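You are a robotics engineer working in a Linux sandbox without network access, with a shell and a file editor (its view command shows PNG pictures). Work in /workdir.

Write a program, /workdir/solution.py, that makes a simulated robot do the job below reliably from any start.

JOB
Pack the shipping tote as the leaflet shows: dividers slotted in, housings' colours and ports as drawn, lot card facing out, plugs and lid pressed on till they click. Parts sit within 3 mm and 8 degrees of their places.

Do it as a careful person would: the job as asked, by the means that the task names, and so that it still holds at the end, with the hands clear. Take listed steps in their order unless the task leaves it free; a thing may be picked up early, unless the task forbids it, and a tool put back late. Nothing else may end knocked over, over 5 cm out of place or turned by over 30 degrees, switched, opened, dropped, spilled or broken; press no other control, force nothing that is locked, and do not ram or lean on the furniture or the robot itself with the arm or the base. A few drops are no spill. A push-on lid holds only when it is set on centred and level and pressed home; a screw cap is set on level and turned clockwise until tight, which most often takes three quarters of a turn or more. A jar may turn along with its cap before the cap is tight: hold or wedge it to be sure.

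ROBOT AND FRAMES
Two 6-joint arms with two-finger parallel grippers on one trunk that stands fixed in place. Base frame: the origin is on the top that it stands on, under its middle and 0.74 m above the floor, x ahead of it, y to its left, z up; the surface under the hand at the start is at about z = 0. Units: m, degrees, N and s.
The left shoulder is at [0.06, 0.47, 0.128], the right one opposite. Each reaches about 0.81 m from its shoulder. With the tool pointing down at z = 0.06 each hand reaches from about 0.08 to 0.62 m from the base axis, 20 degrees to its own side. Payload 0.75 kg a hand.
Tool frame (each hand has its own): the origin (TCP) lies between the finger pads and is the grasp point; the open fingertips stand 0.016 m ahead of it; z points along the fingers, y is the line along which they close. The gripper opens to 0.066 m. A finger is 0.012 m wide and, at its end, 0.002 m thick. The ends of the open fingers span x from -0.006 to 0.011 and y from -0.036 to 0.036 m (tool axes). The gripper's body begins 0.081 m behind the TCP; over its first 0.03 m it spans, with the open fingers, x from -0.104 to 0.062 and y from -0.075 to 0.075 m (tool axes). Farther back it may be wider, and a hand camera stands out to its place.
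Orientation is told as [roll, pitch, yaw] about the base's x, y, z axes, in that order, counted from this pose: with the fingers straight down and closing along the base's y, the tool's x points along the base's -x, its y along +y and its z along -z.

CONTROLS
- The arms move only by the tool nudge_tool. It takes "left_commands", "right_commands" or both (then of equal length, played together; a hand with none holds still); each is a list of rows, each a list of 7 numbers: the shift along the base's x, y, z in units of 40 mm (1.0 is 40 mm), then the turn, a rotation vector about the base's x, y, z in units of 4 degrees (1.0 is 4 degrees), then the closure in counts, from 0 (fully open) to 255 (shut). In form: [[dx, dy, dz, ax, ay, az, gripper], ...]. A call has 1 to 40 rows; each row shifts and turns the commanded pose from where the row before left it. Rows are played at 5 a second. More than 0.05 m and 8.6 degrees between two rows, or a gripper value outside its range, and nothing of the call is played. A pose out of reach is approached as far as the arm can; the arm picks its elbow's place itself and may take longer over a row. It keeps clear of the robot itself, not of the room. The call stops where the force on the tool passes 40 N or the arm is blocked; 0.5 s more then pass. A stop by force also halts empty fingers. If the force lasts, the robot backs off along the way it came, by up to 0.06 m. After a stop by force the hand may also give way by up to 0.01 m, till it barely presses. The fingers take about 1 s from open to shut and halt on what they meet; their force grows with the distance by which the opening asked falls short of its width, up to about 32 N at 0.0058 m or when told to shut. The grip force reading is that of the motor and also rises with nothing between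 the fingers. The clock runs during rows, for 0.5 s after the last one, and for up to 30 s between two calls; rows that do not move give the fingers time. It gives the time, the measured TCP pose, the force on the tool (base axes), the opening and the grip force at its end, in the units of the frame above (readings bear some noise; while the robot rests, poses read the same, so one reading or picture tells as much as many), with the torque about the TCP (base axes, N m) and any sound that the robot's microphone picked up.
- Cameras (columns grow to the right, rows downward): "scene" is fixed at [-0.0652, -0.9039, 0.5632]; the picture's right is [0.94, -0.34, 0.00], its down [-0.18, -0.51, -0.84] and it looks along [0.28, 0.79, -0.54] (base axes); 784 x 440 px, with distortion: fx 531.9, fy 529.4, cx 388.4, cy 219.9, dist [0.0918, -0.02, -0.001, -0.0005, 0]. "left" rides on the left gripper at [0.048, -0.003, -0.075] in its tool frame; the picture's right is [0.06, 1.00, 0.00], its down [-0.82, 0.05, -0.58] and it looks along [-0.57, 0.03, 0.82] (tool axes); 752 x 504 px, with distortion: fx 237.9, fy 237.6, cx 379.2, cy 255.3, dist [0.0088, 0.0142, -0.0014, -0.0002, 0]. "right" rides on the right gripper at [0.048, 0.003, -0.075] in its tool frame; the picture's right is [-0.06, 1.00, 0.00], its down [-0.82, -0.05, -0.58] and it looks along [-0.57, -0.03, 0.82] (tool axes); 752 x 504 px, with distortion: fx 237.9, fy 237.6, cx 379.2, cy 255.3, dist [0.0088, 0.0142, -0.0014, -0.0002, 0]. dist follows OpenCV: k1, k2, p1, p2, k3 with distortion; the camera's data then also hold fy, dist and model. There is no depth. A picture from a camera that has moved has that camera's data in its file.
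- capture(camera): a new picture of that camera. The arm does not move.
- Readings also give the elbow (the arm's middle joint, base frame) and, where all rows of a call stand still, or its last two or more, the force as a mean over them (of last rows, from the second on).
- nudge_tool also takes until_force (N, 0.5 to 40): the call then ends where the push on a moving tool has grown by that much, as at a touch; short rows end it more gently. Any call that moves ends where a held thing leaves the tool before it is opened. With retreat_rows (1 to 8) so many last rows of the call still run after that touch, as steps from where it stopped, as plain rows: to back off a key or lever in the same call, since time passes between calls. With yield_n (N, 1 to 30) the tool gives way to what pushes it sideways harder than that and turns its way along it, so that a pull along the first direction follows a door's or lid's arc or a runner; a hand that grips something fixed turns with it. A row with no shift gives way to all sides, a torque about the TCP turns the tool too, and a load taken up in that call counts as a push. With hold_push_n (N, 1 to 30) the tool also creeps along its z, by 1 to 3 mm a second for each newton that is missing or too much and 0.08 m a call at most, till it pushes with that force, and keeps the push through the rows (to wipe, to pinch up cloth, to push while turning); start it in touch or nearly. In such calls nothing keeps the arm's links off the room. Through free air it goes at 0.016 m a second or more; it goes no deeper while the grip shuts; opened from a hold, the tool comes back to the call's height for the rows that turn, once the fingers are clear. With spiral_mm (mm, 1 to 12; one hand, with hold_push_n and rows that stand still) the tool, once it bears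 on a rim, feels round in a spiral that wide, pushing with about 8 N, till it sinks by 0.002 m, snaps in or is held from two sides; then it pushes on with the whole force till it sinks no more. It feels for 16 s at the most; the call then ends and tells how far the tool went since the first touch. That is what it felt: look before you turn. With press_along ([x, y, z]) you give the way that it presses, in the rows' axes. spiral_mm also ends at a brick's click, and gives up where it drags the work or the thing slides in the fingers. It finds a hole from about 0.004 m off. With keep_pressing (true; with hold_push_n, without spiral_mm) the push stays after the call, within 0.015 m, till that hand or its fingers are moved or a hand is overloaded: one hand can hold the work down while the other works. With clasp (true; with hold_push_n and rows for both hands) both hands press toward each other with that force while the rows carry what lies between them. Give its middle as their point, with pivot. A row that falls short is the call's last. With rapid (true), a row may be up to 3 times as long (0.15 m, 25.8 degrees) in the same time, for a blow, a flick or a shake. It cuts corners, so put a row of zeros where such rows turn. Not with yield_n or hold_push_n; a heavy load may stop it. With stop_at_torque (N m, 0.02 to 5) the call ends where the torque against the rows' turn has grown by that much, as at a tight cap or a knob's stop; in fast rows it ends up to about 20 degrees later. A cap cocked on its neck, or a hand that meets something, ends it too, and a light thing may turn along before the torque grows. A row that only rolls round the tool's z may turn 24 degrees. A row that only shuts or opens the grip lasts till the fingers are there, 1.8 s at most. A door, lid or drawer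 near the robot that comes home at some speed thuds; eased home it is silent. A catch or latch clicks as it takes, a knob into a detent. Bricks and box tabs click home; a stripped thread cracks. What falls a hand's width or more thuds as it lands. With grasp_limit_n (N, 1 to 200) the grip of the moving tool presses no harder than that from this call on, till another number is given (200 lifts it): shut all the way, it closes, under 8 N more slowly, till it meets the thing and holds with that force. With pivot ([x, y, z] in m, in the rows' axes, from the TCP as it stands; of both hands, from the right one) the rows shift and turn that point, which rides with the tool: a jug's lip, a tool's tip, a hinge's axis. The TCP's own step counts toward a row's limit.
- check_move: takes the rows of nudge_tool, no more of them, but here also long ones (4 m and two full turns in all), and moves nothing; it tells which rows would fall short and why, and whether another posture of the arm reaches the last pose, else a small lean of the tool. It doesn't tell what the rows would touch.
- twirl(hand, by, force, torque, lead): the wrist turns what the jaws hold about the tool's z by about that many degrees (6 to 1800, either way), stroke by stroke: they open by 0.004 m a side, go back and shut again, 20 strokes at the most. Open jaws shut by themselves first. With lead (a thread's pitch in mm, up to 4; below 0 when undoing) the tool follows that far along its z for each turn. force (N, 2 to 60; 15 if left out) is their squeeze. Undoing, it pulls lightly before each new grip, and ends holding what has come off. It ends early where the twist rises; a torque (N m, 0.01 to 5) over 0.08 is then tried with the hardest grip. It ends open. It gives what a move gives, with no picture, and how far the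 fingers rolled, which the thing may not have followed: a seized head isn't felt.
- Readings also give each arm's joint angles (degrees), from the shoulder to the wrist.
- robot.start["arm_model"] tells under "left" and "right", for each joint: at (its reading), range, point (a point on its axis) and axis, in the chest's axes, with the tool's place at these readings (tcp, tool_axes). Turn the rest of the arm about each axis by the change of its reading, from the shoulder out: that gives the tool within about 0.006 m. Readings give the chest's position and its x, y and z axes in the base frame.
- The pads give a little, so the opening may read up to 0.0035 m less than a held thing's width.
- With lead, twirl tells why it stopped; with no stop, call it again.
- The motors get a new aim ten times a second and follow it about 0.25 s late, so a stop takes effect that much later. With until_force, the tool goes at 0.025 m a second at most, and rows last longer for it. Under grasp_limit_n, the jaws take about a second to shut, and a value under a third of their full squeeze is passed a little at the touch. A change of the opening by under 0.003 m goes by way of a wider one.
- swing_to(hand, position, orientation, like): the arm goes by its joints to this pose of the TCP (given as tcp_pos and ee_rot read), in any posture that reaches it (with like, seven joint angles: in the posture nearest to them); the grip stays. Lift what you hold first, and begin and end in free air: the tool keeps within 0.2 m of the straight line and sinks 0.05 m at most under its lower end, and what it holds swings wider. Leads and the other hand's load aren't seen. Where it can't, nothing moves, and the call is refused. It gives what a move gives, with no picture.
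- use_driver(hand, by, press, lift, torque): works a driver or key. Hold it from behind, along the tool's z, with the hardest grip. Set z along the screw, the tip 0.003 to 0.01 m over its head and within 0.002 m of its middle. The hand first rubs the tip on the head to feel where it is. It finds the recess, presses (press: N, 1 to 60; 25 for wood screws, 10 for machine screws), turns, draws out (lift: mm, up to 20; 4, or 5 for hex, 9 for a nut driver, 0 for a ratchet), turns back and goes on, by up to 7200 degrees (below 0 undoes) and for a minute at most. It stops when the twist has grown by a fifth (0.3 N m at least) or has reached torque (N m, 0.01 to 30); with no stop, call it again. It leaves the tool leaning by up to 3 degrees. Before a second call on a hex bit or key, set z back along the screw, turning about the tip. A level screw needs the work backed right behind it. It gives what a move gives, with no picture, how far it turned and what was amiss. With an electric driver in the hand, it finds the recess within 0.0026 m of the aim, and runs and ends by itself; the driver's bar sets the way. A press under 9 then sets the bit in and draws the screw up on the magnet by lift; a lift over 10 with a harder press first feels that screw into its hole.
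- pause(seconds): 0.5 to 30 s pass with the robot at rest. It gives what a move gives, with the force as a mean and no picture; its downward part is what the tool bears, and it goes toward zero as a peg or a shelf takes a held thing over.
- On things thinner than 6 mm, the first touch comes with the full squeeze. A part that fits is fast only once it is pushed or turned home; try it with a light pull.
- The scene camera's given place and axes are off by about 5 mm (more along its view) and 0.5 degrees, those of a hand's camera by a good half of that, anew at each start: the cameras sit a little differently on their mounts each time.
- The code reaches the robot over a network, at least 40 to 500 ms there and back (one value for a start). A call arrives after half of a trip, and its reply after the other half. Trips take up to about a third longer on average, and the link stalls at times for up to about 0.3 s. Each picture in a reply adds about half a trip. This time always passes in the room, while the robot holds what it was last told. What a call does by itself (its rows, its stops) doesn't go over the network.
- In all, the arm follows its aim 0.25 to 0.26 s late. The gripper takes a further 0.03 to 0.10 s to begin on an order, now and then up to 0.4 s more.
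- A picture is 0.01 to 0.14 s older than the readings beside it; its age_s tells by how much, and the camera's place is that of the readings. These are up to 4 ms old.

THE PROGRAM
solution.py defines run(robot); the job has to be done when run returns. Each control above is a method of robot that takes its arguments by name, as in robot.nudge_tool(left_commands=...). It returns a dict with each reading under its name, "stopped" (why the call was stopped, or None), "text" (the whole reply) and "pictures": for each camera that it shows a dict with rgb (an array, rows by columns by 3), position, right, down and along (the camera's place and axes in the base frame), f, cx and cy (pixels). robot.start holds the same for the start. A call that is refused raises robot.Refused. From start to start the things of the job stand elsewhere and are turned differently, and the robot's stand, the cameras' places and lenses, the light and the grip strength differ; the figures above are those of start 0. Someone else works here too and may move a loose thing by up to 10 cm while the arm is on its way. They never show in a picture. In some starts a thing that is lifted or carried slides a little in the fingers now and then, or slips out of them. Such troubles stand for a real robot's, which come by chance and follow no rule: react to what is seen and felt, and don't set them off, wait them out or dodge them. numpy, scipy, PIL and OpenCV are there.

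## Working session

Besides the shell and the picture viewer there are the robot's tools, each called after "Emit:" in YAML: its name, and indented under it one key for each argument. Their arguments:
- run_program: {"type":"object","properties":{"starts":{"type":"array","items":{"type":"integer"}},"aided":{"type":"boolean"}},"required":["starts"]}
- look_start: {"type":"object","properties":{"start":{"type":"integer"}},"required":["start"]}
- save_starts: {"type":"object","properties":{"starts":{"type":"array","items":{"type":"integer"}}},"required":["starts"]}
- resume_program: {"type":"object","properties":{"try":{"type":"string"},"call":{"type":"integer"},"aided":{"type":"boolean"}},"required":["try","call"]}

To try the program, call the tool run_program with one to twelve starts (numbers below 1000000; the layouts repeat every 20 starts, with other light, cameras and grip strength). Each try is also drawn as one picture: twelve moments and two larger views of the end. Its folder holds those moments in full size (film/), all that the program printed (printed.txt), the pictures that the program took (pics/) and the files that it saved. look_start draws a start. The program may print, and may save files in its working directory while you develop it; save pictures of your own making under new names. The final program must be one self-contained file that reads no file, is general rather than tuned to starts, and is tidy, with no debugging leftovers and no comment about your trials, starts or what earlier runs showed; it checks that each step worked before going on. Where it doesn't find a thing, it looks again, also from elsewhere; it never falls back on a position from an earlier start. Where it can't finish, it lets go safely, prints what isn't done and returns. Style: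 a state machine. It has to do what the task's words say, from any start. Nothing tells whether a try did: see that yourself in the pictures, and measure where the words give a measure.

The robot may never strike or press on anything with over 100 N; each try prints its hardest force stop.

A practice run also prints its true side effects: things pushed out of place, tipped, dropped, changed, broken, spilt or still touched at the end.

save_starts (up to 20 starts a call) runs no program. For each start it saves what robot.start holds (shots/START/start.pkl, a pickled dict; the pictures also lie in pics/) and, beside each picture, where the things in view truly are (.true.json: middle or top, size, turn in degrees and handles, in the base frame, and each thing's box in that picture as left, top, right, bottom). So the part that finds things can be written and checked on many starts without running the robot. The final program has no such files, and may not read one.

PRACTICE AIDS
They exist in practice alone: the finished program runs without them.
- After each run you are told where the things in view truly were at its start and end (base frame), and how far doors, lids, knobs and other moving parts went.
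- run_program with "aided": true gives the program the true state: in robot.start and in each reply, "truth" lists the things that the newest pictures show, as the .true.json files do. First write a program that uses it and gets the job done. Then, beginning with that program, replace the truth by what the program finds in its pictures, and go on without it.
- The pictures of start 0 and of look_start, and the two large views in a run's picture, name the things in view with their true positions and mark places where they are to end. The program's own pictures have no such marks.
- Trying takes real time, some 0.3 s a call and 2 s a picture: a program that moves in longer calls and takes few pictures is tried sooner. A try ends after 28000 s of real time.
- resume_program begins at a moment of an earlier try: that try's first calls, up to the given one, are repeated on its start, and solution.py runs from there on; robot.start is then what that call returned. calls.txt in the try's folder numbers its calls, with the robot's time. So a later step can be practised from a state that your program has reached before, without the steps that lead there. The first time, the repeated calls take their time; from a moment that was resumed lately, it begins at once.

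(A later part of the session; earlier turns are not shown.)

Emit:
run_program:
  starts: [105,106,107,108,109,110,111,112,113,114]

```text
start 105: the program ran to its end; ended at 1096 s after 676 calls; force stops 0; side effects: none; picture: runs/049_start105/film.png
truly, at the start (base frame, m): shipping tote middle [0.282, 0.068, 0.025], turned 94.0 degrees; long divider middle [0.254, 0.35, 0.021], turned -72.0 degrees; short divider middle [0.222, 0.34, 0.021], turned -72.0 degrees; short divider middle [0.19, 0.33, 0.021], turned -72.0 degrees; lot card middle [0.157, 0.319, 0.025], turned -72.0 degrees; valve housing middle [0.227, -0.259, 0.011], turned -20.0 degrees; valve housing middle [0.167, -0.129, 0.011], turned 59.0 degrees; valve housing middle [0.118, -0.244, 0.011], turned 35.0 degrees; valve housing middle [0.141, 0.104, 0.011], turned 105.0 degrees; valve housing middle [0.242, -0.125, 0.011], turned 79.0 degrees; valve housing middle [0.053, -0.162, 0.011], turned 23.0 degrees; port plug middle [0.195, -0.189, 0.011], turned 175.0 degrees; port plug middle [0.498, -0.382, 0.011], turned -166.0 degrees; port plug middle [0.11, -0.345, 0.011], turned -2.0 degrees; port plug middle [0.454, -0.353, 0.011], turned -64.0 degrees; port plug middle [0.338, -0.243, 0.011], turned -156.0 degrees
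truly, at the end (base frame, m): shipping tote middle [0.283, 0.069, 0.025], turned 94.0 degrees; lot card middle [0.354, 0.073, 0.028], turned 94.0 degrees; tote lid middle [0.274, 0.068, 0.057], turned -86.0 degrees; plug holder middle [0.258, -0.38, 0.007], turned -90.0 degrees; divider holder middle [0.206, 0.333, 0.008], turned -72.0 degrees; green pane cloth middle [0.325, -0.782, 0.012], its own corners [[0.258, -0.649, 0.005], [0.239, -0.911, 0.005], [0.409, -0.911, 0.005], [0.4, -0.655, 0.005]], 43% lying open; shipping tote leaflet middle [0.506, -0.098, 0.133], turned -85.0 degrees; red hose plug middle [0.255, 0.784, 0.008], turned -90.0 degrees; cloth tray middle [0.218, -0.783, 0.011], turned -90.0 degrees; red hose plug middle [0.255, 0.83, 0.008], turned -90.0 degrees
insert: there is no way for the right hand
set_down: the plug slipped out of the fingers
pick: the left arm was stopped: it fell short
pick: the left arm was stopped: it fell short
pick: the left arm was stopped: it fell short
The tote is packed.

start 106: the program ran to its end; ended at 816 s after 537 calls; force stops 0; side effects: none; picture: runs/049_start106/film.png
truly, at the start (base frame, m): shipping tote middle [0.268, 0.027, 0.025], turned -102.0 degrees; long divider middle [0.217, 0.311, 0.021], turned -76.0 degrees; short divider middle [0.184, 0.303, 0.021], turned -76.0 degrees; short divider middle [0.151, 0.294, 0.021], turned -76.0 degrees; lot card middle [0.118, 0.286, 0.025], turned -76.0 degrees; valve housing middle [0.417, -0.008, 0.011], turned 47.0 degrees; valve housing middle [0.265, -0.252, 0.011], turned -11.0 degrees; valve housing middle [0.323, -0.181, 0.011], turned 48.0 degrees; valve housing middle [0.242, -0.32, 0.011], turned -82.0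 degrees; valve housing middle [0.099, -0.096, 0.011], turned 60.0 degrees; valve housing middle [0.078, -0.184, 0.011], turned -138.0 degrees; port plug middle [0.292, -0.541, 0.011], turned -174.0 degrees; port plug middle [0.422, -0.186, 0.011], turned 43.0 degrees; port plug middle [0.519, -0.313, 0.011], turned -13.0 degrees; port plug middle [0.15, -0.14, 0.011], turned 2.0 degrees; port plug middle [0.323, -0.351, 0.011], turned -30.0 degrees
truly, at the end (base frame, m): shipping tote middle [0.268, 0.024, 0.025], turned -101.0 degrees; lot card middle [0.198, 0.037, 0.028], turned -101.0 degrees; tote lid middle [0.276, 0.022, 0.057], turned -101.0 degrees; plug holder middle [0.308, -0.43, 0.007], turned -90.0 degrees; divider holder middle [0.166, 0.299, 0.008], turned -76.0 degrees; red hose middle [0.193, 0.757, 0.004]
The tote is packed.

start 107: the program ran to its end; ended at 1012 s after 555 calls; force stops 0; side effects: none; picture: runs/049_start107/film.png
truly, at the start (base frame, m): shipping tote middle [0.21, 0.102, 0.025], turned 104.0 degrees; long divider middle [0.344, 0.37, 0.021], turned -79.0 degrees; short divider middle [0.311, 0.363, 0.021], turned -79.0 degrees; short divider middle [0.278, 0.356, 0.021], turned -79.0 degrees; lot card middle [0.244, 0.35, 0.025], turned -79.0 degrees; valve housing middle [0.107, -0.19, 0.011], turned 70.0 degrees; valve housing middle [0.318, -0.225, 0.011], turned 66.0 degrees; valve housing middle [0.314, -0.086, 0.011], turned 98.0 degrees; valve housing middle [0.206, -0.222, 0.011], turned 81.0 degrees; valve housing middle [0.416, -0.123, 0.011], turned 154.0 degrees; valve housing middle [0.523, -0.281, 0.011], turned 96.0 degrees; port plug middle [0.195, -0.126, 0.011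], turned 32.0 degrees; port plug middle [0.459, -0.382, 0.011], turned 57.0 degrees; port plug middle [0.183, -0.392, 0.011], turned 129.0 degrees; port plug middle [0.339, -0.53, 0.011], turned -23.0 degrees; port plug middle [0.377, -0.299, 0.011], turned 60.0 degrees
truly, at the end (base frame, m): shipping tote middle [0.209, 0.098, 0.025], turned 104.0 degrees; lot card middle [0.278, 0.114, 0.028], turned 104.0 degrees; tote lid middle [0.2, 0.096, 0.057], turned -76.0 degrees; divider holder middle [0.291, 0.36, 0.008], turned -78.0 degrees; plug holder middle [0.358, -0.38, 0.007], turned -90.0 degrees; cloth tray middle [0.318, -0.783, 0.011], turned -90.0 degrees; red hose plug middle [0.355, 0.784, 0.008], turned -90.0 degrees; pink lens cloth middle [0.196, -0.783, 0.01], its own corners [[0.107, -0.642, 0.005], [0.141, -0.921, 0.005], [0.232, -0.924, 0.005], [0.286, -0.645, 0.005]], 53% lying open; green pane cloth middle [0.425, -0.782, 0.012], its own corners [[0.358, -0.649, 0.005], [0.339, -0.911, 0.005], [0.509, -0.911, 0.005], [0.5, -0.655, 0.005]], 43% lying open; red hose middle [0.243, 0.807, 0.004]
pick: the right arm was stopped: it fell short
The tote is packed.

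start 108: the program ran to its end; ended at 909 s after 580 calls; force stops 0; side effects: none; picture: runs/049_start108/film.png
truly, at the start (base frame, m): shipping tote middle [0.267, 0.075, 0.025], turned 90.0 degrees; long divider middle [0.246, 0.328, 0.021], turned -65.0 degrees; short divider middle [0.216, 0.313, 0.021], turned -65.0 degrees; short divider middle [0.185, 0.299, 0.021], turned -65.0 degrees; lot card middle [0.154, 0.285, 0.025], turned -65.0 degrees; valve housing middle [0.445, 0.082, 0.011], turned 152.0 degrees; valve housing middle [0.395, -0.085, 0.011], turned 157.0 degrees; valve housing middle [0.258, -0.15, 0.011], turned 53.0 degrees; valve housing middle [0.395, -0.528, 0.011], turned 21.0 degrees; valve housing middle [0.359, -0.252, 0.011], turned -158.0 degrees; valve housing middle [0.462, -0.291, 0.011], turned 174.0 degrees; port plug middle [0.227, -0.415, 0.011], turned -25.0 degrees; port plug middle [0.229, -0.502, 0.011], turned 163.0 degrees; port plug middle [0.222, -0.306, 0.011], turned 67.0 degrees; port plug middle [0.267, -0.306, 0.011], turned 78.0 degrees; port plug middle [0.387, -0.455, 0.011], turned 64.0 degrees
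truly, at the end (base frame, m): shipping tote middle [0.269, 0.074, 0.025], turned 91.0 degrees; lot card middle [0.341, 0.075, 0.028], turned 91.0 degrees; tote lid middle [0.261, 0.074, 0.057], turned -89.0 degrees; plug holder middle [0.358, -0.38, 0.007], turned -90.0 degrees; divider holder middle [0.199, 0.306, 0.008], turned -65.0 degrees; cloth tray middle [0.318, -0.783, 0.011], turned -90.0 degrees; pink lens cloth middle [0.196, -0.783, 0.01], its own corners [[0.107, -0.642, 0.005], [0.141, -0.921, 0.005], [0.232, -0.924, 0.005], [0.286, -0.645, 0.005]], 53% lying open; green pane cloth middle [0.425, -0.782, 0.012], its own corners [[0.358, -0.649, 0.005], [0.339, -0.911, 0.005], [0.509, -0.911, 0.005], [0.5, -0.655, 0.005]], 43% lying open; red hose middle [0.243, 0.807, 0.004]
The tote is packed.

start 109: the program ran to its end; ended at 1285 s after 714 calls; force stops 1, the hardest at 43 N; side effects: none; picture: runs/049_start109/film.png
truly, at the start (base frame, m): shipping tote middle [0.277, 0.057, 0.025], turned -95.0 degrees; long divider middle [0.3, 0.314, 0.021], turned -52.0 degrees; short divider middle [0.273, 0.293, 0.021], turned -52.0 degrees; short divider middle [0.247, 0.272, 0.021], turned -52.0 degrees; lot card middle [0.22, 0.251, 0.025], turned -52.0 degrees; valve housing middle [0.201, -0.465, 0.011], turned -86.0 degrees; valve housing middle [0.517, -0.428, 0.011], turned 124.0 degrees; valve housing middle [0.547, -0.309, 0.011], turned -61.0 degrees; valve housing middle [0.332, -0.121, 0.011], turned -172.0 degrees; valve housing middle [0.428, -0.229, 0.011], turned -97.0 degrees; valve housing middle [0.23, -0.322, 0.011], turned -101.0 degrees; port plug middle [0.3, -0.476, 0.011], turned -120.0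 degrees; port plug middle [0.467, -0.142, 0.011], turned 48.0 degrees; port plug middle [0.252, -0.247, 0.011], turned -74.0 degrees; port plug middle [0.617, -0.27, 0.011], turned -146.0 degrees; port plug middle [0.484, -0.094, 0.011], turned -105.0 degrees
truly, at the end (base frame, m): shipping tote middle [0.272, 0.035, 0.025], turned -96.0 degrees; lot card middle [0.202, 0.042, 0.028], turned -96.0 degrees; tote lid middle [0.281, 0.034, 0.057], turned -96.0 degrees; plug holder middle [0.358, -0.38, 0.007], turned -90.0 degrees; divider holder middle [0.262, 0.284, 0.008], turned -52.0 degrees; cloth tray middle [0.318, -0.783, 0.011], turned -90.0 degrees; red hose plug middle [0.355, 0.784, 0.008], turned -90.0 degrees; pink lens cloth middle [0.196, -0.783, 0.01], its own corners [[0.107, -0.642, 0.005], [0.14, -0.921, 0.005], [0.231, -0.924, 0.005], [0.286, -0.645, 0.005]], 53% lying open; green pane cloth middle [0.425, -0.782, 0.012], its own corners [[0.358, -0.649, 0.005], [0.339, -0.911, 0.005], [0.509, -0.911, 0.005], [0.5, -0.655, 0.005]], 43% lying open; red hose middle [0.244, 0.807, 0.004]
insert: the orange housing does not go in
insert: the orange housing has turned in the fingers
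insert: the orange housing has turned in the fingers
The tote is packed.

start 110: the program ran to its end; ended at 787 s after 545 calls; force stops 0; side effects: none; picture: runs/049_start110/film.png
truly, at the start (base frame, m): shipping tote middle [0.257, 0.063, 0.025], turned -69.0 degrees; long divider middle [0.257, 0.341, 0.021], turned -58.0 degrees; short divider middle [0.228, 0.322, 0.021], turned -58.0 degrees; short divider middle [0.2, 0.304, 0.021], turned -58.0 degrees; lot card middle [0.171, 0.286, 0.025], turned -58.0 degrees; valve housing middle [0.222, -0.389, 0.011], turned 20.0 degrees; valve housing middle [0.475, -0.294, 0.011], turned -63.0 degrees; valve housing middle [0.435, -0.044, 0.011], turned 113.0 degrees; valve housing middle [0.403, -0.23, 0.011], turned 77.0 degrees; valve housing middle [0.427, 0.04, 0.011], turned -35.0 degrees; valve housing middle [0.092, -0.19, 0.011], turned -106.0 degrees; port plug middle [0.352, -0.28, 0.011], turned 98.0 degrees; port plug middle [0.312, -0.213, 0.011], turned 96.0 degrees; port plug middle [0.215, -0.319, 0.011], turned -7.0 degrees; port plug middle [0.259, -0.261, 0.011], turned 119.0 degrees; port plug middle [0.315, -0.501, 0.011], turned -132.0 degrees
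truly, at the end (base frame, m): shipping tote middle [0.259, 0.064, 0.025], turned -69.0 degrees; lot card middle [0.192, 0.038, 0.028], turned -69.0 degrees; tote lid middle [0.267, 0.067, 0.057], turned 111.0 degrees; plug holder middle [0.358, -0.38, 0.007], turned -90.0 degrees; divider holder middle [0.214, 0.312, 0.008], turned -58.0 degrees; cloth tray middle [0.318, -0.783, 0.011], turned -90.0 degrees; red hose plug middle [0.355, 0.784, 0.008], turned -90.0 degrees; pink lens cloth middle [0.196, -0.783, 0.01], its own corners [[0.107, -0.642, 0.005], [0.14, -0.921, 0.005], [0.231, -0.924, 0.005], [0.286, -0.645, 0.005]], 53% lying open; green pane cloth middle [0.425, -0.782, 0.012], its own corners [[0.358, -0.649, 0.005], [0.339, -0.911, 0.005], [0.509, -0.911, 0.005], [0.5, -0.655, 0.005]], 43% lying open; red hose middle [0.244, 0.807, 0.004]
The tote is packed.

start 111: the program ran to its end; ended at 1291 s after 680 calls; force stops 0; side effects: none; picture: runs/049_start111/film.png
truly, at the start (base frame, m): shipping tote middle [0.312, 0.064, 0.025], turned -99.0 degrees; long divider middle [0.312, 0.327, 0.021], turned -70.0 degrees; short divider middle [0.28, 0.315, 0.021], turned -70.0 degrees; short divider middle [0.248, 0.303, 0.021], turned -70.0 degrees; lot card middle [0.216, 0.291, 0.025], turned -70.0 degrees; valve housing middle [0.489, -0.024, 0.011], turned 90.0 degrees; valve housing middle [0.282, -0.267, 0.011], turned 26.0 degrees; valve housing middle [0.483, 0.145, 0.011], turned 63.0 degrees; valve housing middle [0.516, -0.378, 0.011], turned -93.0 degrees; valve housing middle [0.3, -0.123, 0.011], turned -99.0 degrees; valve housing middle [0.409, -0.282, 0.011], turned 107.0 degrees; port plug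 middle [0.318, -0.451, 0.011], turned 19.0 degrees; port plug middle [0.198, -0.341, 0.011], turned -43.0 degrees; port plug middle [0.432, -0.085, 0.011], turned -167.0 degrees; port plug middle [0.211, -0.306, 0.011], turned -9.0 degrees; port plug middle [0.477, -0.236, 0.011], turned -131.0 degrees
truly, at the end (base frame, m): shipping tote middle [0.313, 0.063, 0.025], turned -99.0 degrees; lot card middle [0.243, 0.073, 0.028], turned -99.0 degrees; tote lid middle [0.322, 0.061, 0.057], turned 81.0 degrees; plug holder middle [0.358, -0.38, 0.007], turned -90.0 degrees; divider holder middle [0.265, 0.309, 0.008], turned -70.0 degrees; cloth tray middle [0.318, -0.783, 0.011], turned -90.0 degrees; pink lens cloth middle [0.196, -0.783, 0.01], its own corners [[0.107, -0.642, 0.005], [0.14, -0.921, 0.005], [0.231, -0.924, 0.005], [0.286, -0.645, 0.005]], 53% lying open; red hose plug middle [0.355, 0.784, 0.008], turned -90.0 degrees; green pane cloth middle [0.425, -0.782, 0.012], its own corners [[0.358, -0.649, 0.005], [0.339, -0.911, 0.005], [0.509, -0.911, 0.005], [0.5, -0.655, 0.005]], 43% lying open; red hose middle [0.244, 0.807, 0.004]
The purple housing is not in its place.
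The tote is packed.

start 112: the program ran to its end; ended at 1084 s after 575 calls; force stops 0; side effects: none; picture: runs/049_start112/film.png
truly, at the start (base frame, m): shipping tote middle [0.151, 0.034, 0.025], turned -98.0 degrees; long divider middle [0.333, 0.272, 0.021], turned -120.0 degrees; short divider middle [0.304, 0.289, 0.021], turned -120.0 degrees; short divider middle [0.275, 0.306, 0.021], turned -120.0 degrees; lot card middle [0.245, 0.323, 0.025], turned -120.0 degrees; valve housing middle [0.195, -0.315, 0.011], turned -45.0 degrees; valve housing middle [0.614, -0.333, 0.011], turned 130.0 degrees; valve housing middle [0.467, -0.102, 0.011], turned -10.0 degrees; valve housing middle [0.47, 0.056, 0.011], turned -40.0 degrees; valve housing middle [0.316, -0.115, 0.011], turned -7.0 degrees; valve housing middle [0.302, -0.196, 0.011], turned 148.0 degrees; port plug middle [0.439, -0.183, 0.011], turned -71.0 degrees; port plug middle [0.361, -0.256, 0.011], turned -91.0 degrees; port plug middle [0.505, -0.323, 0.011], turned -131.0 degrees; port plug middle [0.21, -0.242, 0.011], turned -159.0 degrees; port plug middle [0.219, -0.163, 0.011], turned -68.0 degrees
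truly, at the end (base frame, m): shipping tote middle [0.152, 0.031, 0.025], turned -97.0 degrees; lot card middle [0.081, 0.039, 0.028], turned -98.0 degrees; tote lid middle [0.16, 0.03, 0.057], turned 83.0 degrees; plug holder middle [0.358, -0.38, 0.007], turned -90.0 degrees; divider holder middle [0.285, 0.3, 0.008], turned -120.0 degrees; cloth tray middle [0.318, -0.783, 0.011], turned -90.0 degrees; red hose plug middle [0.355, 0.784, 0.008], turned -90.0 degrees; pink lens cloth middle [0.196, -0.783, 0.01], its own corners [[0.107, -0.642, 0.005], [0.14, -0.921, 0.005], [0.231, -0.924, 0.005], [0.286, -0.645, 0.005]], 53% lying open; green pane cloth middle [0.425, -0.782, 0.012], its own corners [[0.358, -0.649, 0.005], [0.339, -0.911, 0.005], [0.509, -0.911, 0.005], [0.5, -0.655, 0.005]], 43% lying open; red hose middle [0.244, 0.807, 0.004]; red hose plug middle [0.355, 0.83, 0.008], turned -90.0 degrees
The tote is packed.

start 113: the program ran to its end; ended at 982 s after 550 calls; force stops 0; side effects: none; picture: runs/049_start113/film.png
truly, at the start (base frame, m): shipping tote middle [0.273, 0.01, 0.025], turned 115.0 degrees; long divider middle [0.361, 0.316, 0.021], turned -74.0 degrees; short divider middle [0.329, 0.307, 0.021], turned -74.0 degrees; short divider middle [0.296, 0.297, 0.021], turned -74.0 degrees; lot card middle [0.263, 0.288, 0.025], turned -74.0 degrees; valve housing middle [0.443, -0.038, 0.011], turned 62.0 degrees; valve housing middle [0.325, -0.574, 0.011], turned -73.0 degrees; valve housing middle [0.297, -0.283, 0.011], turned 106.0 degrees; valve housing middle [0.204, -0.404, 0.011], turned -169.0 degrees; valve housing middle [0.165, -0.178, 0.011], turned -39.0 degrees; valve housing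 middle [0.525, -0.385, 0.011], turned -179.0 degrees; port plug middle [0.453, -0.416, 0.018], turned 35.0 degrees; port plug middle [0.143, -0.346, 0.011], turned -173.0 degrees; port plug middle [0.455, -0.167, 0.011], turned 75.0 degrees; port plug middle [0.455, -0.52, 0.011], turned -116.0 degrees; port plug middle [0.123, -0.11, 0.011], turned 172.0 degrees
truly, at the end (base frame, m): shipping tote middle [0.272, 0.006, 0.025], turned 114.0 degrees; lot card middle [0.337, 0.035, 0.028], turned 113.0 degrees; tote lid middle [0.264, 0.003, 0.057], turned -66.0 degrees; plug holder middle [0.416, -0.435, 0.007], turned -88.0 degrees; divider holder middle [0.309, 0.302, 0.008], turned -74.0 degrees; cloth tray middle [0.318, -0.833, 0.011], turned -90.0 degrees
The tote is packed.

start 114: the program ran to its end; ended at 948 s after 573 calls; force stops 0; side effects: none; picture: runs/049_start114/film.png
truly, at the start (base frame, m): shipping tote middle [0.196, 0.002, 0.025], turned -168.0 degrees; long divider middle [0.302, 0.264, 0.021], turned -95.0 degrees; short divider middle [0.268, 0.267, 0.021], turned -95.0 degrees; short divider middle [0.234, 0.271, 0.021], turned -95.0 degrees; lot card middle [0.2, 0.274, 0.025], turned -95.0 degrees; valve housing middle [0.263, -0.174, 0.011], turned 109.0 degrees; valve housing middle [0.363, -0.557, 0.011], turned 166.0 degrees; valve housing middle [0.376, -0.136, 0.011], turned -176.0 degrees; valve housing middle [0.023, -0.244, 0.011], turned 55.0 degrees; valve housing middle [0.422, -0.309, 0.011], turned 64.0 degrees; valve housing middle [0.469, -0.417, 0.011], turned 1.0 degrees; port plug middle [0.434, -0.215, 0.011], turned -41.0 degrees; port plug middle [0.312, -0.284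, 0.011], turned 114.0 degrees; port plug middle [0.41, -0.072, 0.011], turned 71.0 degrees; port plug middle [0.363, -0.049, 0.011], turned -147.0 degrees; port plug middle [0.192, -0.146, 0.011], turned 25.0 degrees
truly, at the end (base frame, m): shipping tote middle [0.197, 0.001, 0.025], turned -168.0 degrees; lot card middle [0.182, 0.07, 0.028], turned -168.0 degrees; tote lid middle [0.198, -0.007, 0.057], turned 12.0 degrees; plug holder middle [0.308, -0.43, 0.007], turned -90.0 degrees; divider holder middle [0.248, 0.269, 0.008], turned -95.0 degrees; red hose plug middle [0.305, 0.734, 0.008], turned -90.0 degrees; red hose middle [0.193, 0.757, 0.004]; red hose plug middle [0.305, 0.78, 0.008], turned -90.0 degrees; cloth tray middle [0.268, -0.833, 0.011], turned -90.0 degrees; green pane cloth middle [0.375, -0.832, 0.012], its own corners [[0.308, -0.699, 0.005], [0.289, -0.961, 0.005], [0.459, -0.961, 0.005], [0.45, -0.705, 0.005]], 43% lying open
The tote is packed.
```

```bash
cd /workdir && rm -f v/m.png && python3 dev/final.py 049_start105:283,69,94 049_start106:268,24,-101 049_start107:209,98,104 049_start108:269,74,91 049_start109:272,35,-96 049_start110:259,64,-69 049_start111:313,63,-99 049_start112:152,31,-97 049_start113:272,6,114 049_start114:197,1,-168 2>&1 | tail -30
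python3 - <<'E'
import numpy as np
D={105:((283,69,94),(354,73),(274,68)),106:((268,24,-101),(198,37),(276,22)),107:((209,98,104),(278,114),(200,96)),108:((269,74,91),(341,75),(261,74)),109:((272,35,-96),(202,42),(281,34)),110:((259,64,-69),(192,38),(267,67)),111:((313,63,-99),(243,73),(322,61)),112:((152,31,-97),(81,39),(160,30)),113:((272,6,114),(337,35),(264,3)),114:((197,1,-168),(182,70),(198,-7))}
for s,(t,c,l) in D.items():
    a=np.radians(t[2]);R=np.array([[np.cos(a),np.sin(a)],[-np.sin(a),np.cos(a)]])
    print(s,'card off',np.round(R@(np.array(c)-t[:2])-(0,8.9-80.2),1),'lid off',np.round(R@(np.array(l)-t[:2])-(0,8.9),1))
from PIL import Image,ImageDraw
import glob
m=Image.new('RGB',(1600,750))
for i,s in enumerate(D):
    im=Image.open(sorted(glob.glob(f'/workdir/runs/049_start{s}/film/*.png'))[-1]).convert('RGB').resize((400,250),Image.LANCZOS);ImageDraw.Draw(im).text((370,3),str(s),fill='yellow');m.paste(im,(i%4*400,i//4*250))
m.save('/workdir/v/ends.png')
E
md5sum solution.py runs/049_start114/solution.py
```

```text
049_start105 views 3 long d 1/1 0.9mm 0deg | short  2/2 0.5mm 0deg | purple 3/3 1.0mm 0deg | orange 3/3 1.0mm 0deg | plug 6/6 1.1mm 0deg |
049_start106 views 2 long d 1/1 0.5mm 0deg | short  2/2 0.6mm 1deg | purple 3/3 1.1mm 0deg | orange 3/3 1.0mm 0deg | plug 5/6 1.1mm 0deg |
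049_start107 views 3 long d 1/1 0.8mm 0deg | short  2/2 0.6mm 0deg | purple 3/3 2.1mm 0deg | orange 3/3 1.2mm 0deg | plug 6/6 2.2mm 0deg |
049_start108 views 3 long d 1/1 0.7mm 0deg | short  2/2 3.0mm 4deg | purple 2/3 0.5mm 0deg | orange 3/3 0.6mm 0deg | plug 5/6 1.4mm 0deg |
049_start109 views 3 long d 1/1 0.4mm 2deg | short  2/2 1.0mm 2deg | purple 3/3 0.9mm 0deg | orange 3/3 1.3mm 0deg | plug 5/6 2.0mm 0deg |
049_start110 views 2 long d 1/1 0.9mm 0deg | short  2/2 0.3mm 1deg | purple 3/3 0.8mm 1deg | orange 3/3 0.8mm 1deg | plug 6/6 1.0mm 0deg |
049_start111 views 3 long d 1/1 0.7mm 0deg | short  2/2 0.6mm 2deg | purple 3/3 1.8mm 1deg | orange 3/3 1.7mm 0deg | plug 5/6 2.0mm 0deg |
049_start112 views 2 long d 1/1 0.2mm 1deg | short  2/2 2.1mm 4deg | purple 3/3 1.5mm 0deg | orange 3/3 2.0mm 0deg | plug 5/6 2.2mm 0deg |
049_start113 views 2 long d 1/1 0.6mm 0deg | short  2/2 0.6mm 0deg | purple 3/3 0.9mm 0deg | orange 3/3 1.5mm 0deg | plug 6/6 1.4mm 0deg |
049_start114 views 1 long d 1/1 1.0mm 0deg | short  2/2 0.6mm 1deg | purple 3/3 1.1mm 0deg | orange 3/3 3.6mm 0deg | plug 6/6 1.0mm 0deg |
105 card off [-1.   0.2] lid off [-0.4  0.1]
106 card off [0.6 0.1] lid off [ 0.4 -0.7]
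107 card off [-1.2  0.5] lid off [0.2 0.3]
108 card off [-0.3 -0.7] lid off [ 0.1 -0.9]
109 card off [0.4 1. ] lid off [0.1 0.2]
110 card off [ 0.3 -0.6] lid off [ 0.1 -0.4]
111 card off [1.1 0.6] lid off [0.6 0.3]
112 card off [ 0.7 -0.1] lid off [ 0.  -0.8]
113 card off [0.1 0.1] lid off [ 0.5 -0.4]
114 card off [0.3 0.7] lid off [ 0.7 -0.9]
6ff2d20e32f8165b135334f5cf0752b0  solution.py
6ff2d20e32f8165b135334f5cf0752b0  runs/049_start114/solution.py
```

View /workdir/v/m.png

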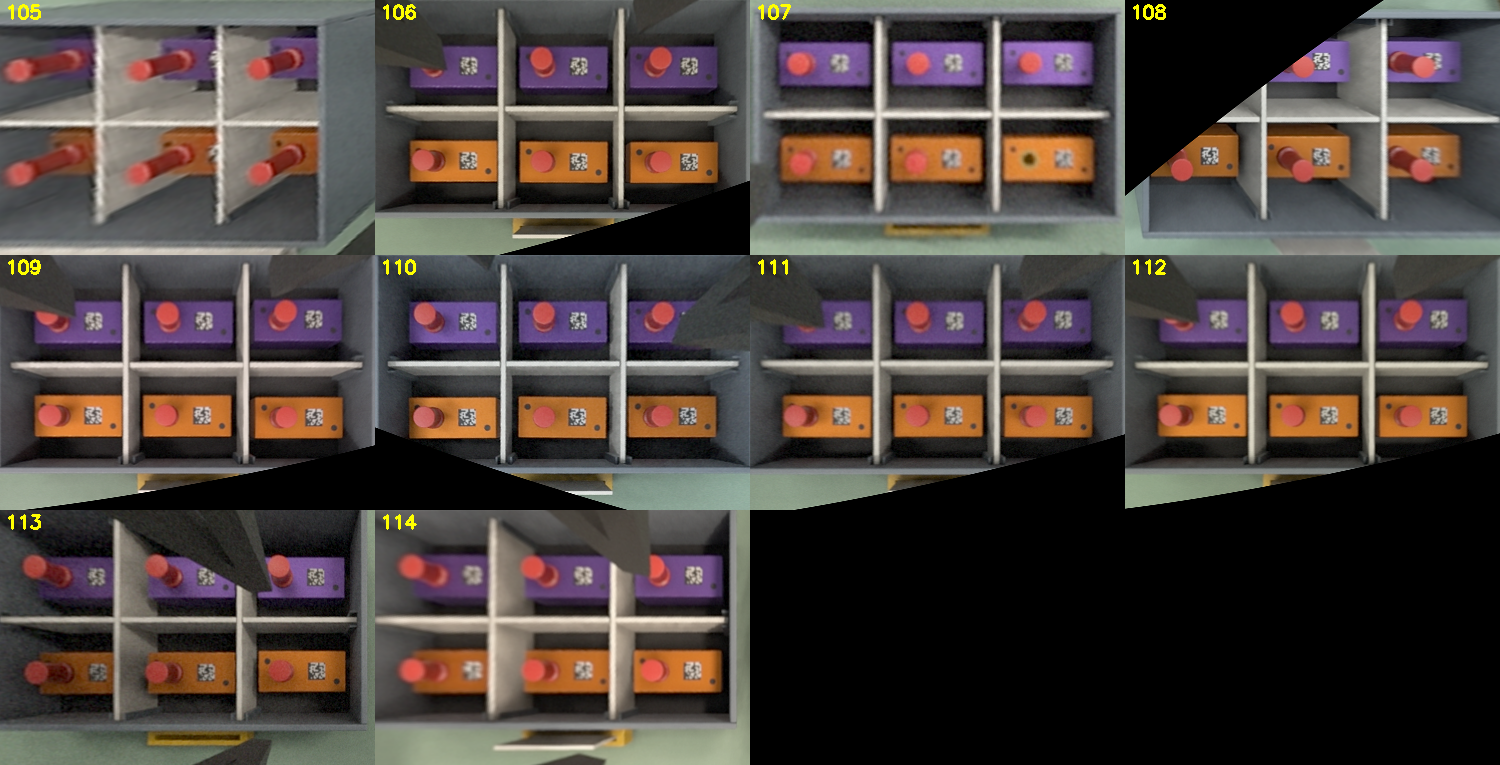

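View /workdir/v/ends.png

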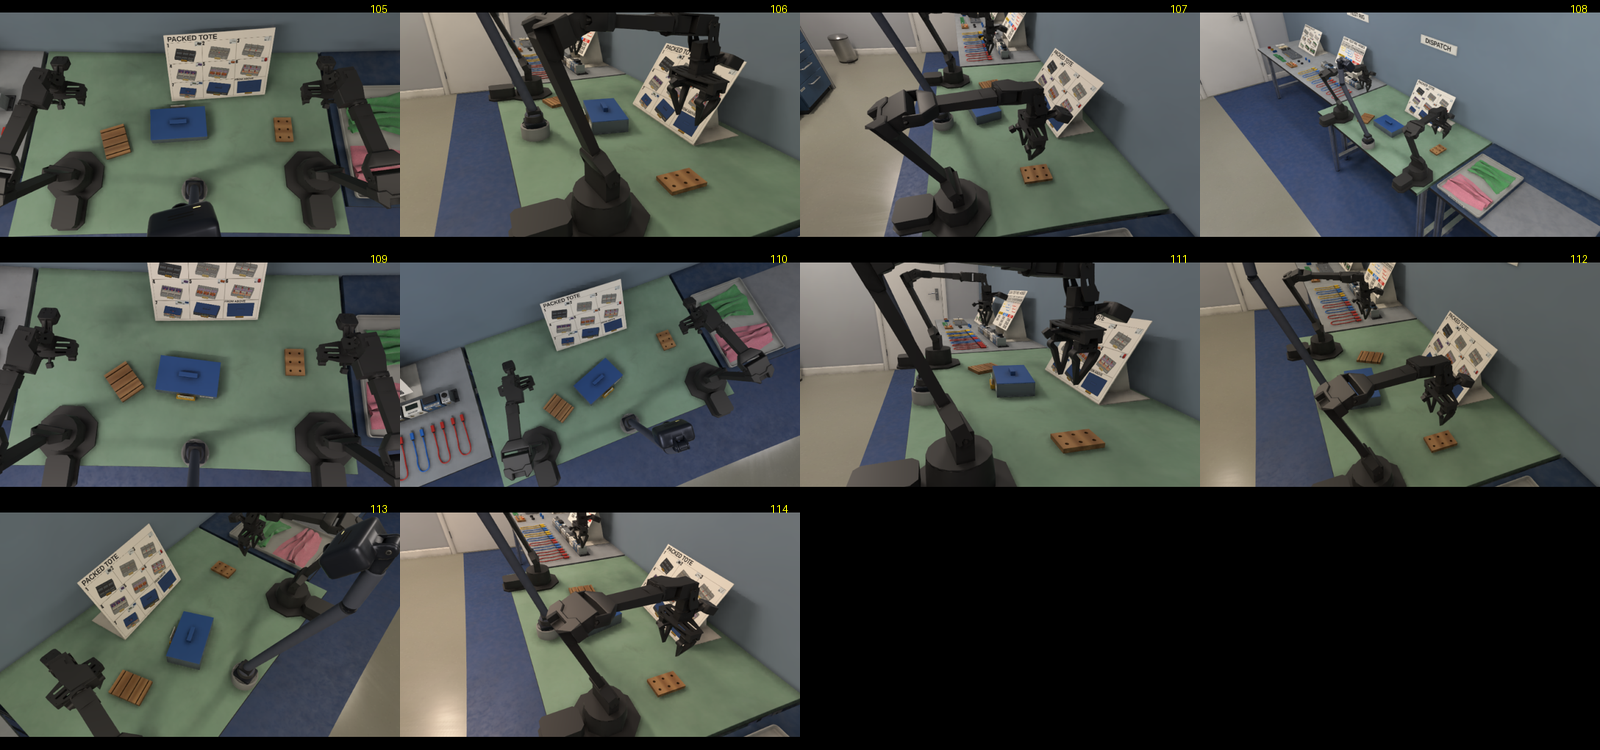

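```bash
cd /workdir && python3 - <<'E'
s=open('dev/final.py').read()
s=s.replace("[:60]","[:70]").replace("if sum(s>.5 for s in seen)<5: continue","if sum(s>.5 for s in seen)<1: continue").replace("if nv>=3: break","if nv>=12: break").replace(".mean()<.6 or",".mean()<.45 or").replace("fit.good(.75,120)","fit.good(.75,90)")
s=s.replace("        for p in P:\n            sc=","        for p in P:\n            if p.carrier and seen[PLUG_PLACES.index(p)]<=.5: continue\n            sc=")
s=s.replace("mont(ims,4","    print('    n',[len(R[p]) for p in P],'mm',[round(float(length(M[p][:3])),1) for p in P if p in M],flush=True)\nmont(ims,4").replace("v/m.png","v/m2.png")
open('dev/final2.py','w').write(s)
E
(python3 dev/final2.py 049_start106:268,24,-101 049_start109:272,35,-96 049_start111:313,63,-99 > /tmp/a.txt 2>&1 &) ; python3 dev/final2.py 049_start108:269,74,91 049_start114:197,1,-168 049_start107:209,98,104 049_start112:152,31,-97 2>&1 | tail; cat /tmp/a.txt
```

```text
049_start108 views 10 long d 1/1 0.8mm 0deg | short  2/2 0.8mm 3deg | purple 3/3 0.6mm 0deg | orange 3/3 0.7mm 0deg | plug 6/6 1.3mm 0deg |
    n [10, 8, 7, 5, 9, 8, 8, 8, 9, 3, 8, 7, 7, 7, 5] mm [0.8, 0.6, 0.8, 0.5, 0.4, 0.6, 0.7, 0.4, 0.5, 1.0, 0.4, 0.5, 1.3, 0.7, 0.7]
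049_start114 views 12 long d 1/1 0.5mm 1deg | short  2/2 0.8mm 1deg | purple 3/3 0.7mm 0deg | orange 3/3 1.8mm 0deg | plug 6/6 1.6mm 0deg |
    n [10, 9, 9, 11, 6, 5, 11, 10, 8, 4, 7, 4, 7, 11, 8] mm [0.5, 0.8, 0.3, 0.6, 0.7, 0.5, 0.7, 0.4, 1.8, 0.8, 1.4, 0.7, 1.1, 1.5, 1.6]
049_start107 views 12 long d 1/1 0.9mm 0deg | short  2/2 0.4mm 0deg | purple 3/3 2.0mm 0deg | orange 3/3 1.0mm 0deg | plug 6/6 2.2mm 0deg |
    n [12, 10, 10, 7, 11, 9, 12, 12, 12, 5, 4, 7, 9, 8, 6] mm [0.9, 0.4, 0.4, 2.0, 0.3, 0.6, 1.0, 0.8, 0.8, 1.1, 1.7, 2.2, 0.9, 1.2, 1.1]
049_start112 views 5 long d 1/1 0.2mm 0deg | short  2/2 0.3mm 0deg | purple 3/3 1.1mm 0deg | orange 3/3 2.1mm 0deg | plug 6/6 1.6mm 0deg |
    n [5, 3, 5, 5, 5, 4, 2, 5, 4, 1, 3, 2, 3, 4, 3] mm [0.2, 0.3, 0.2, 0.8, 1.1, 1.0, 2.1, 1.8, 0.9, 1.4, 1.6, 0.9, 1.1, 0.6, 1.2]
049_start106 views 12 long d 1/1 0.4mm 0deg | short  2/2 0.8mm 0deg | purple 3/3 0.7mm 0deg | orange 3/3 0.8mm 0deg | plug 6/6 1.3mm 0deg |
    n [9, 10, 11, 10, 10, 5, 11, 11, 8, 4, 9, 5, 8, 9, 8] mm [0.4, 0.8, 0.3, 0.2, 0.6, 0.7, 0.6, 0.8, 0.7, 1.3, 0.6, 0.9, 0.9, 0.4, 0.7]
049_start109 views 9 long d 1/1 0.4mm 0deg | short  2/2 0.7mm 1deg | purple 3/3 0.8mm 0deg | orange 3/3 1.4mm 0deg | plug 6/6 2.3mm 0deg |
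    n [9, 4, 7, 9, 8, 5, 8, 8, 7, 2, 5, 3, 5, 7, 5] mm [0.4, 0.7, 0.4, 0.6, 0.8, 0.7, 1.2, 1.4, 0.9, 1.6, 1.8, 0.8, 2.3, 0.9, 0.9]
049_start111 views 12 long d 1/1 0.7mm 0deg | short  2/2 0.6mm 1deg | purple 3/3 1.1mm 0deg | orange 3/3 1.4mm 0deg | plug 6/6 1.8mm 0deg |
    n [11, 5, 9, 10, 11, 5, 11, 10, 9, 2, 6, 5, 10, 11, 9] mm [0.7, 0.6, 0.5, 0.6, 1.1, 0.9, 1.4, 0.7, 0.5, 1.5, 1.8, 1.3, 1.2, 0.2, 0.8]
```

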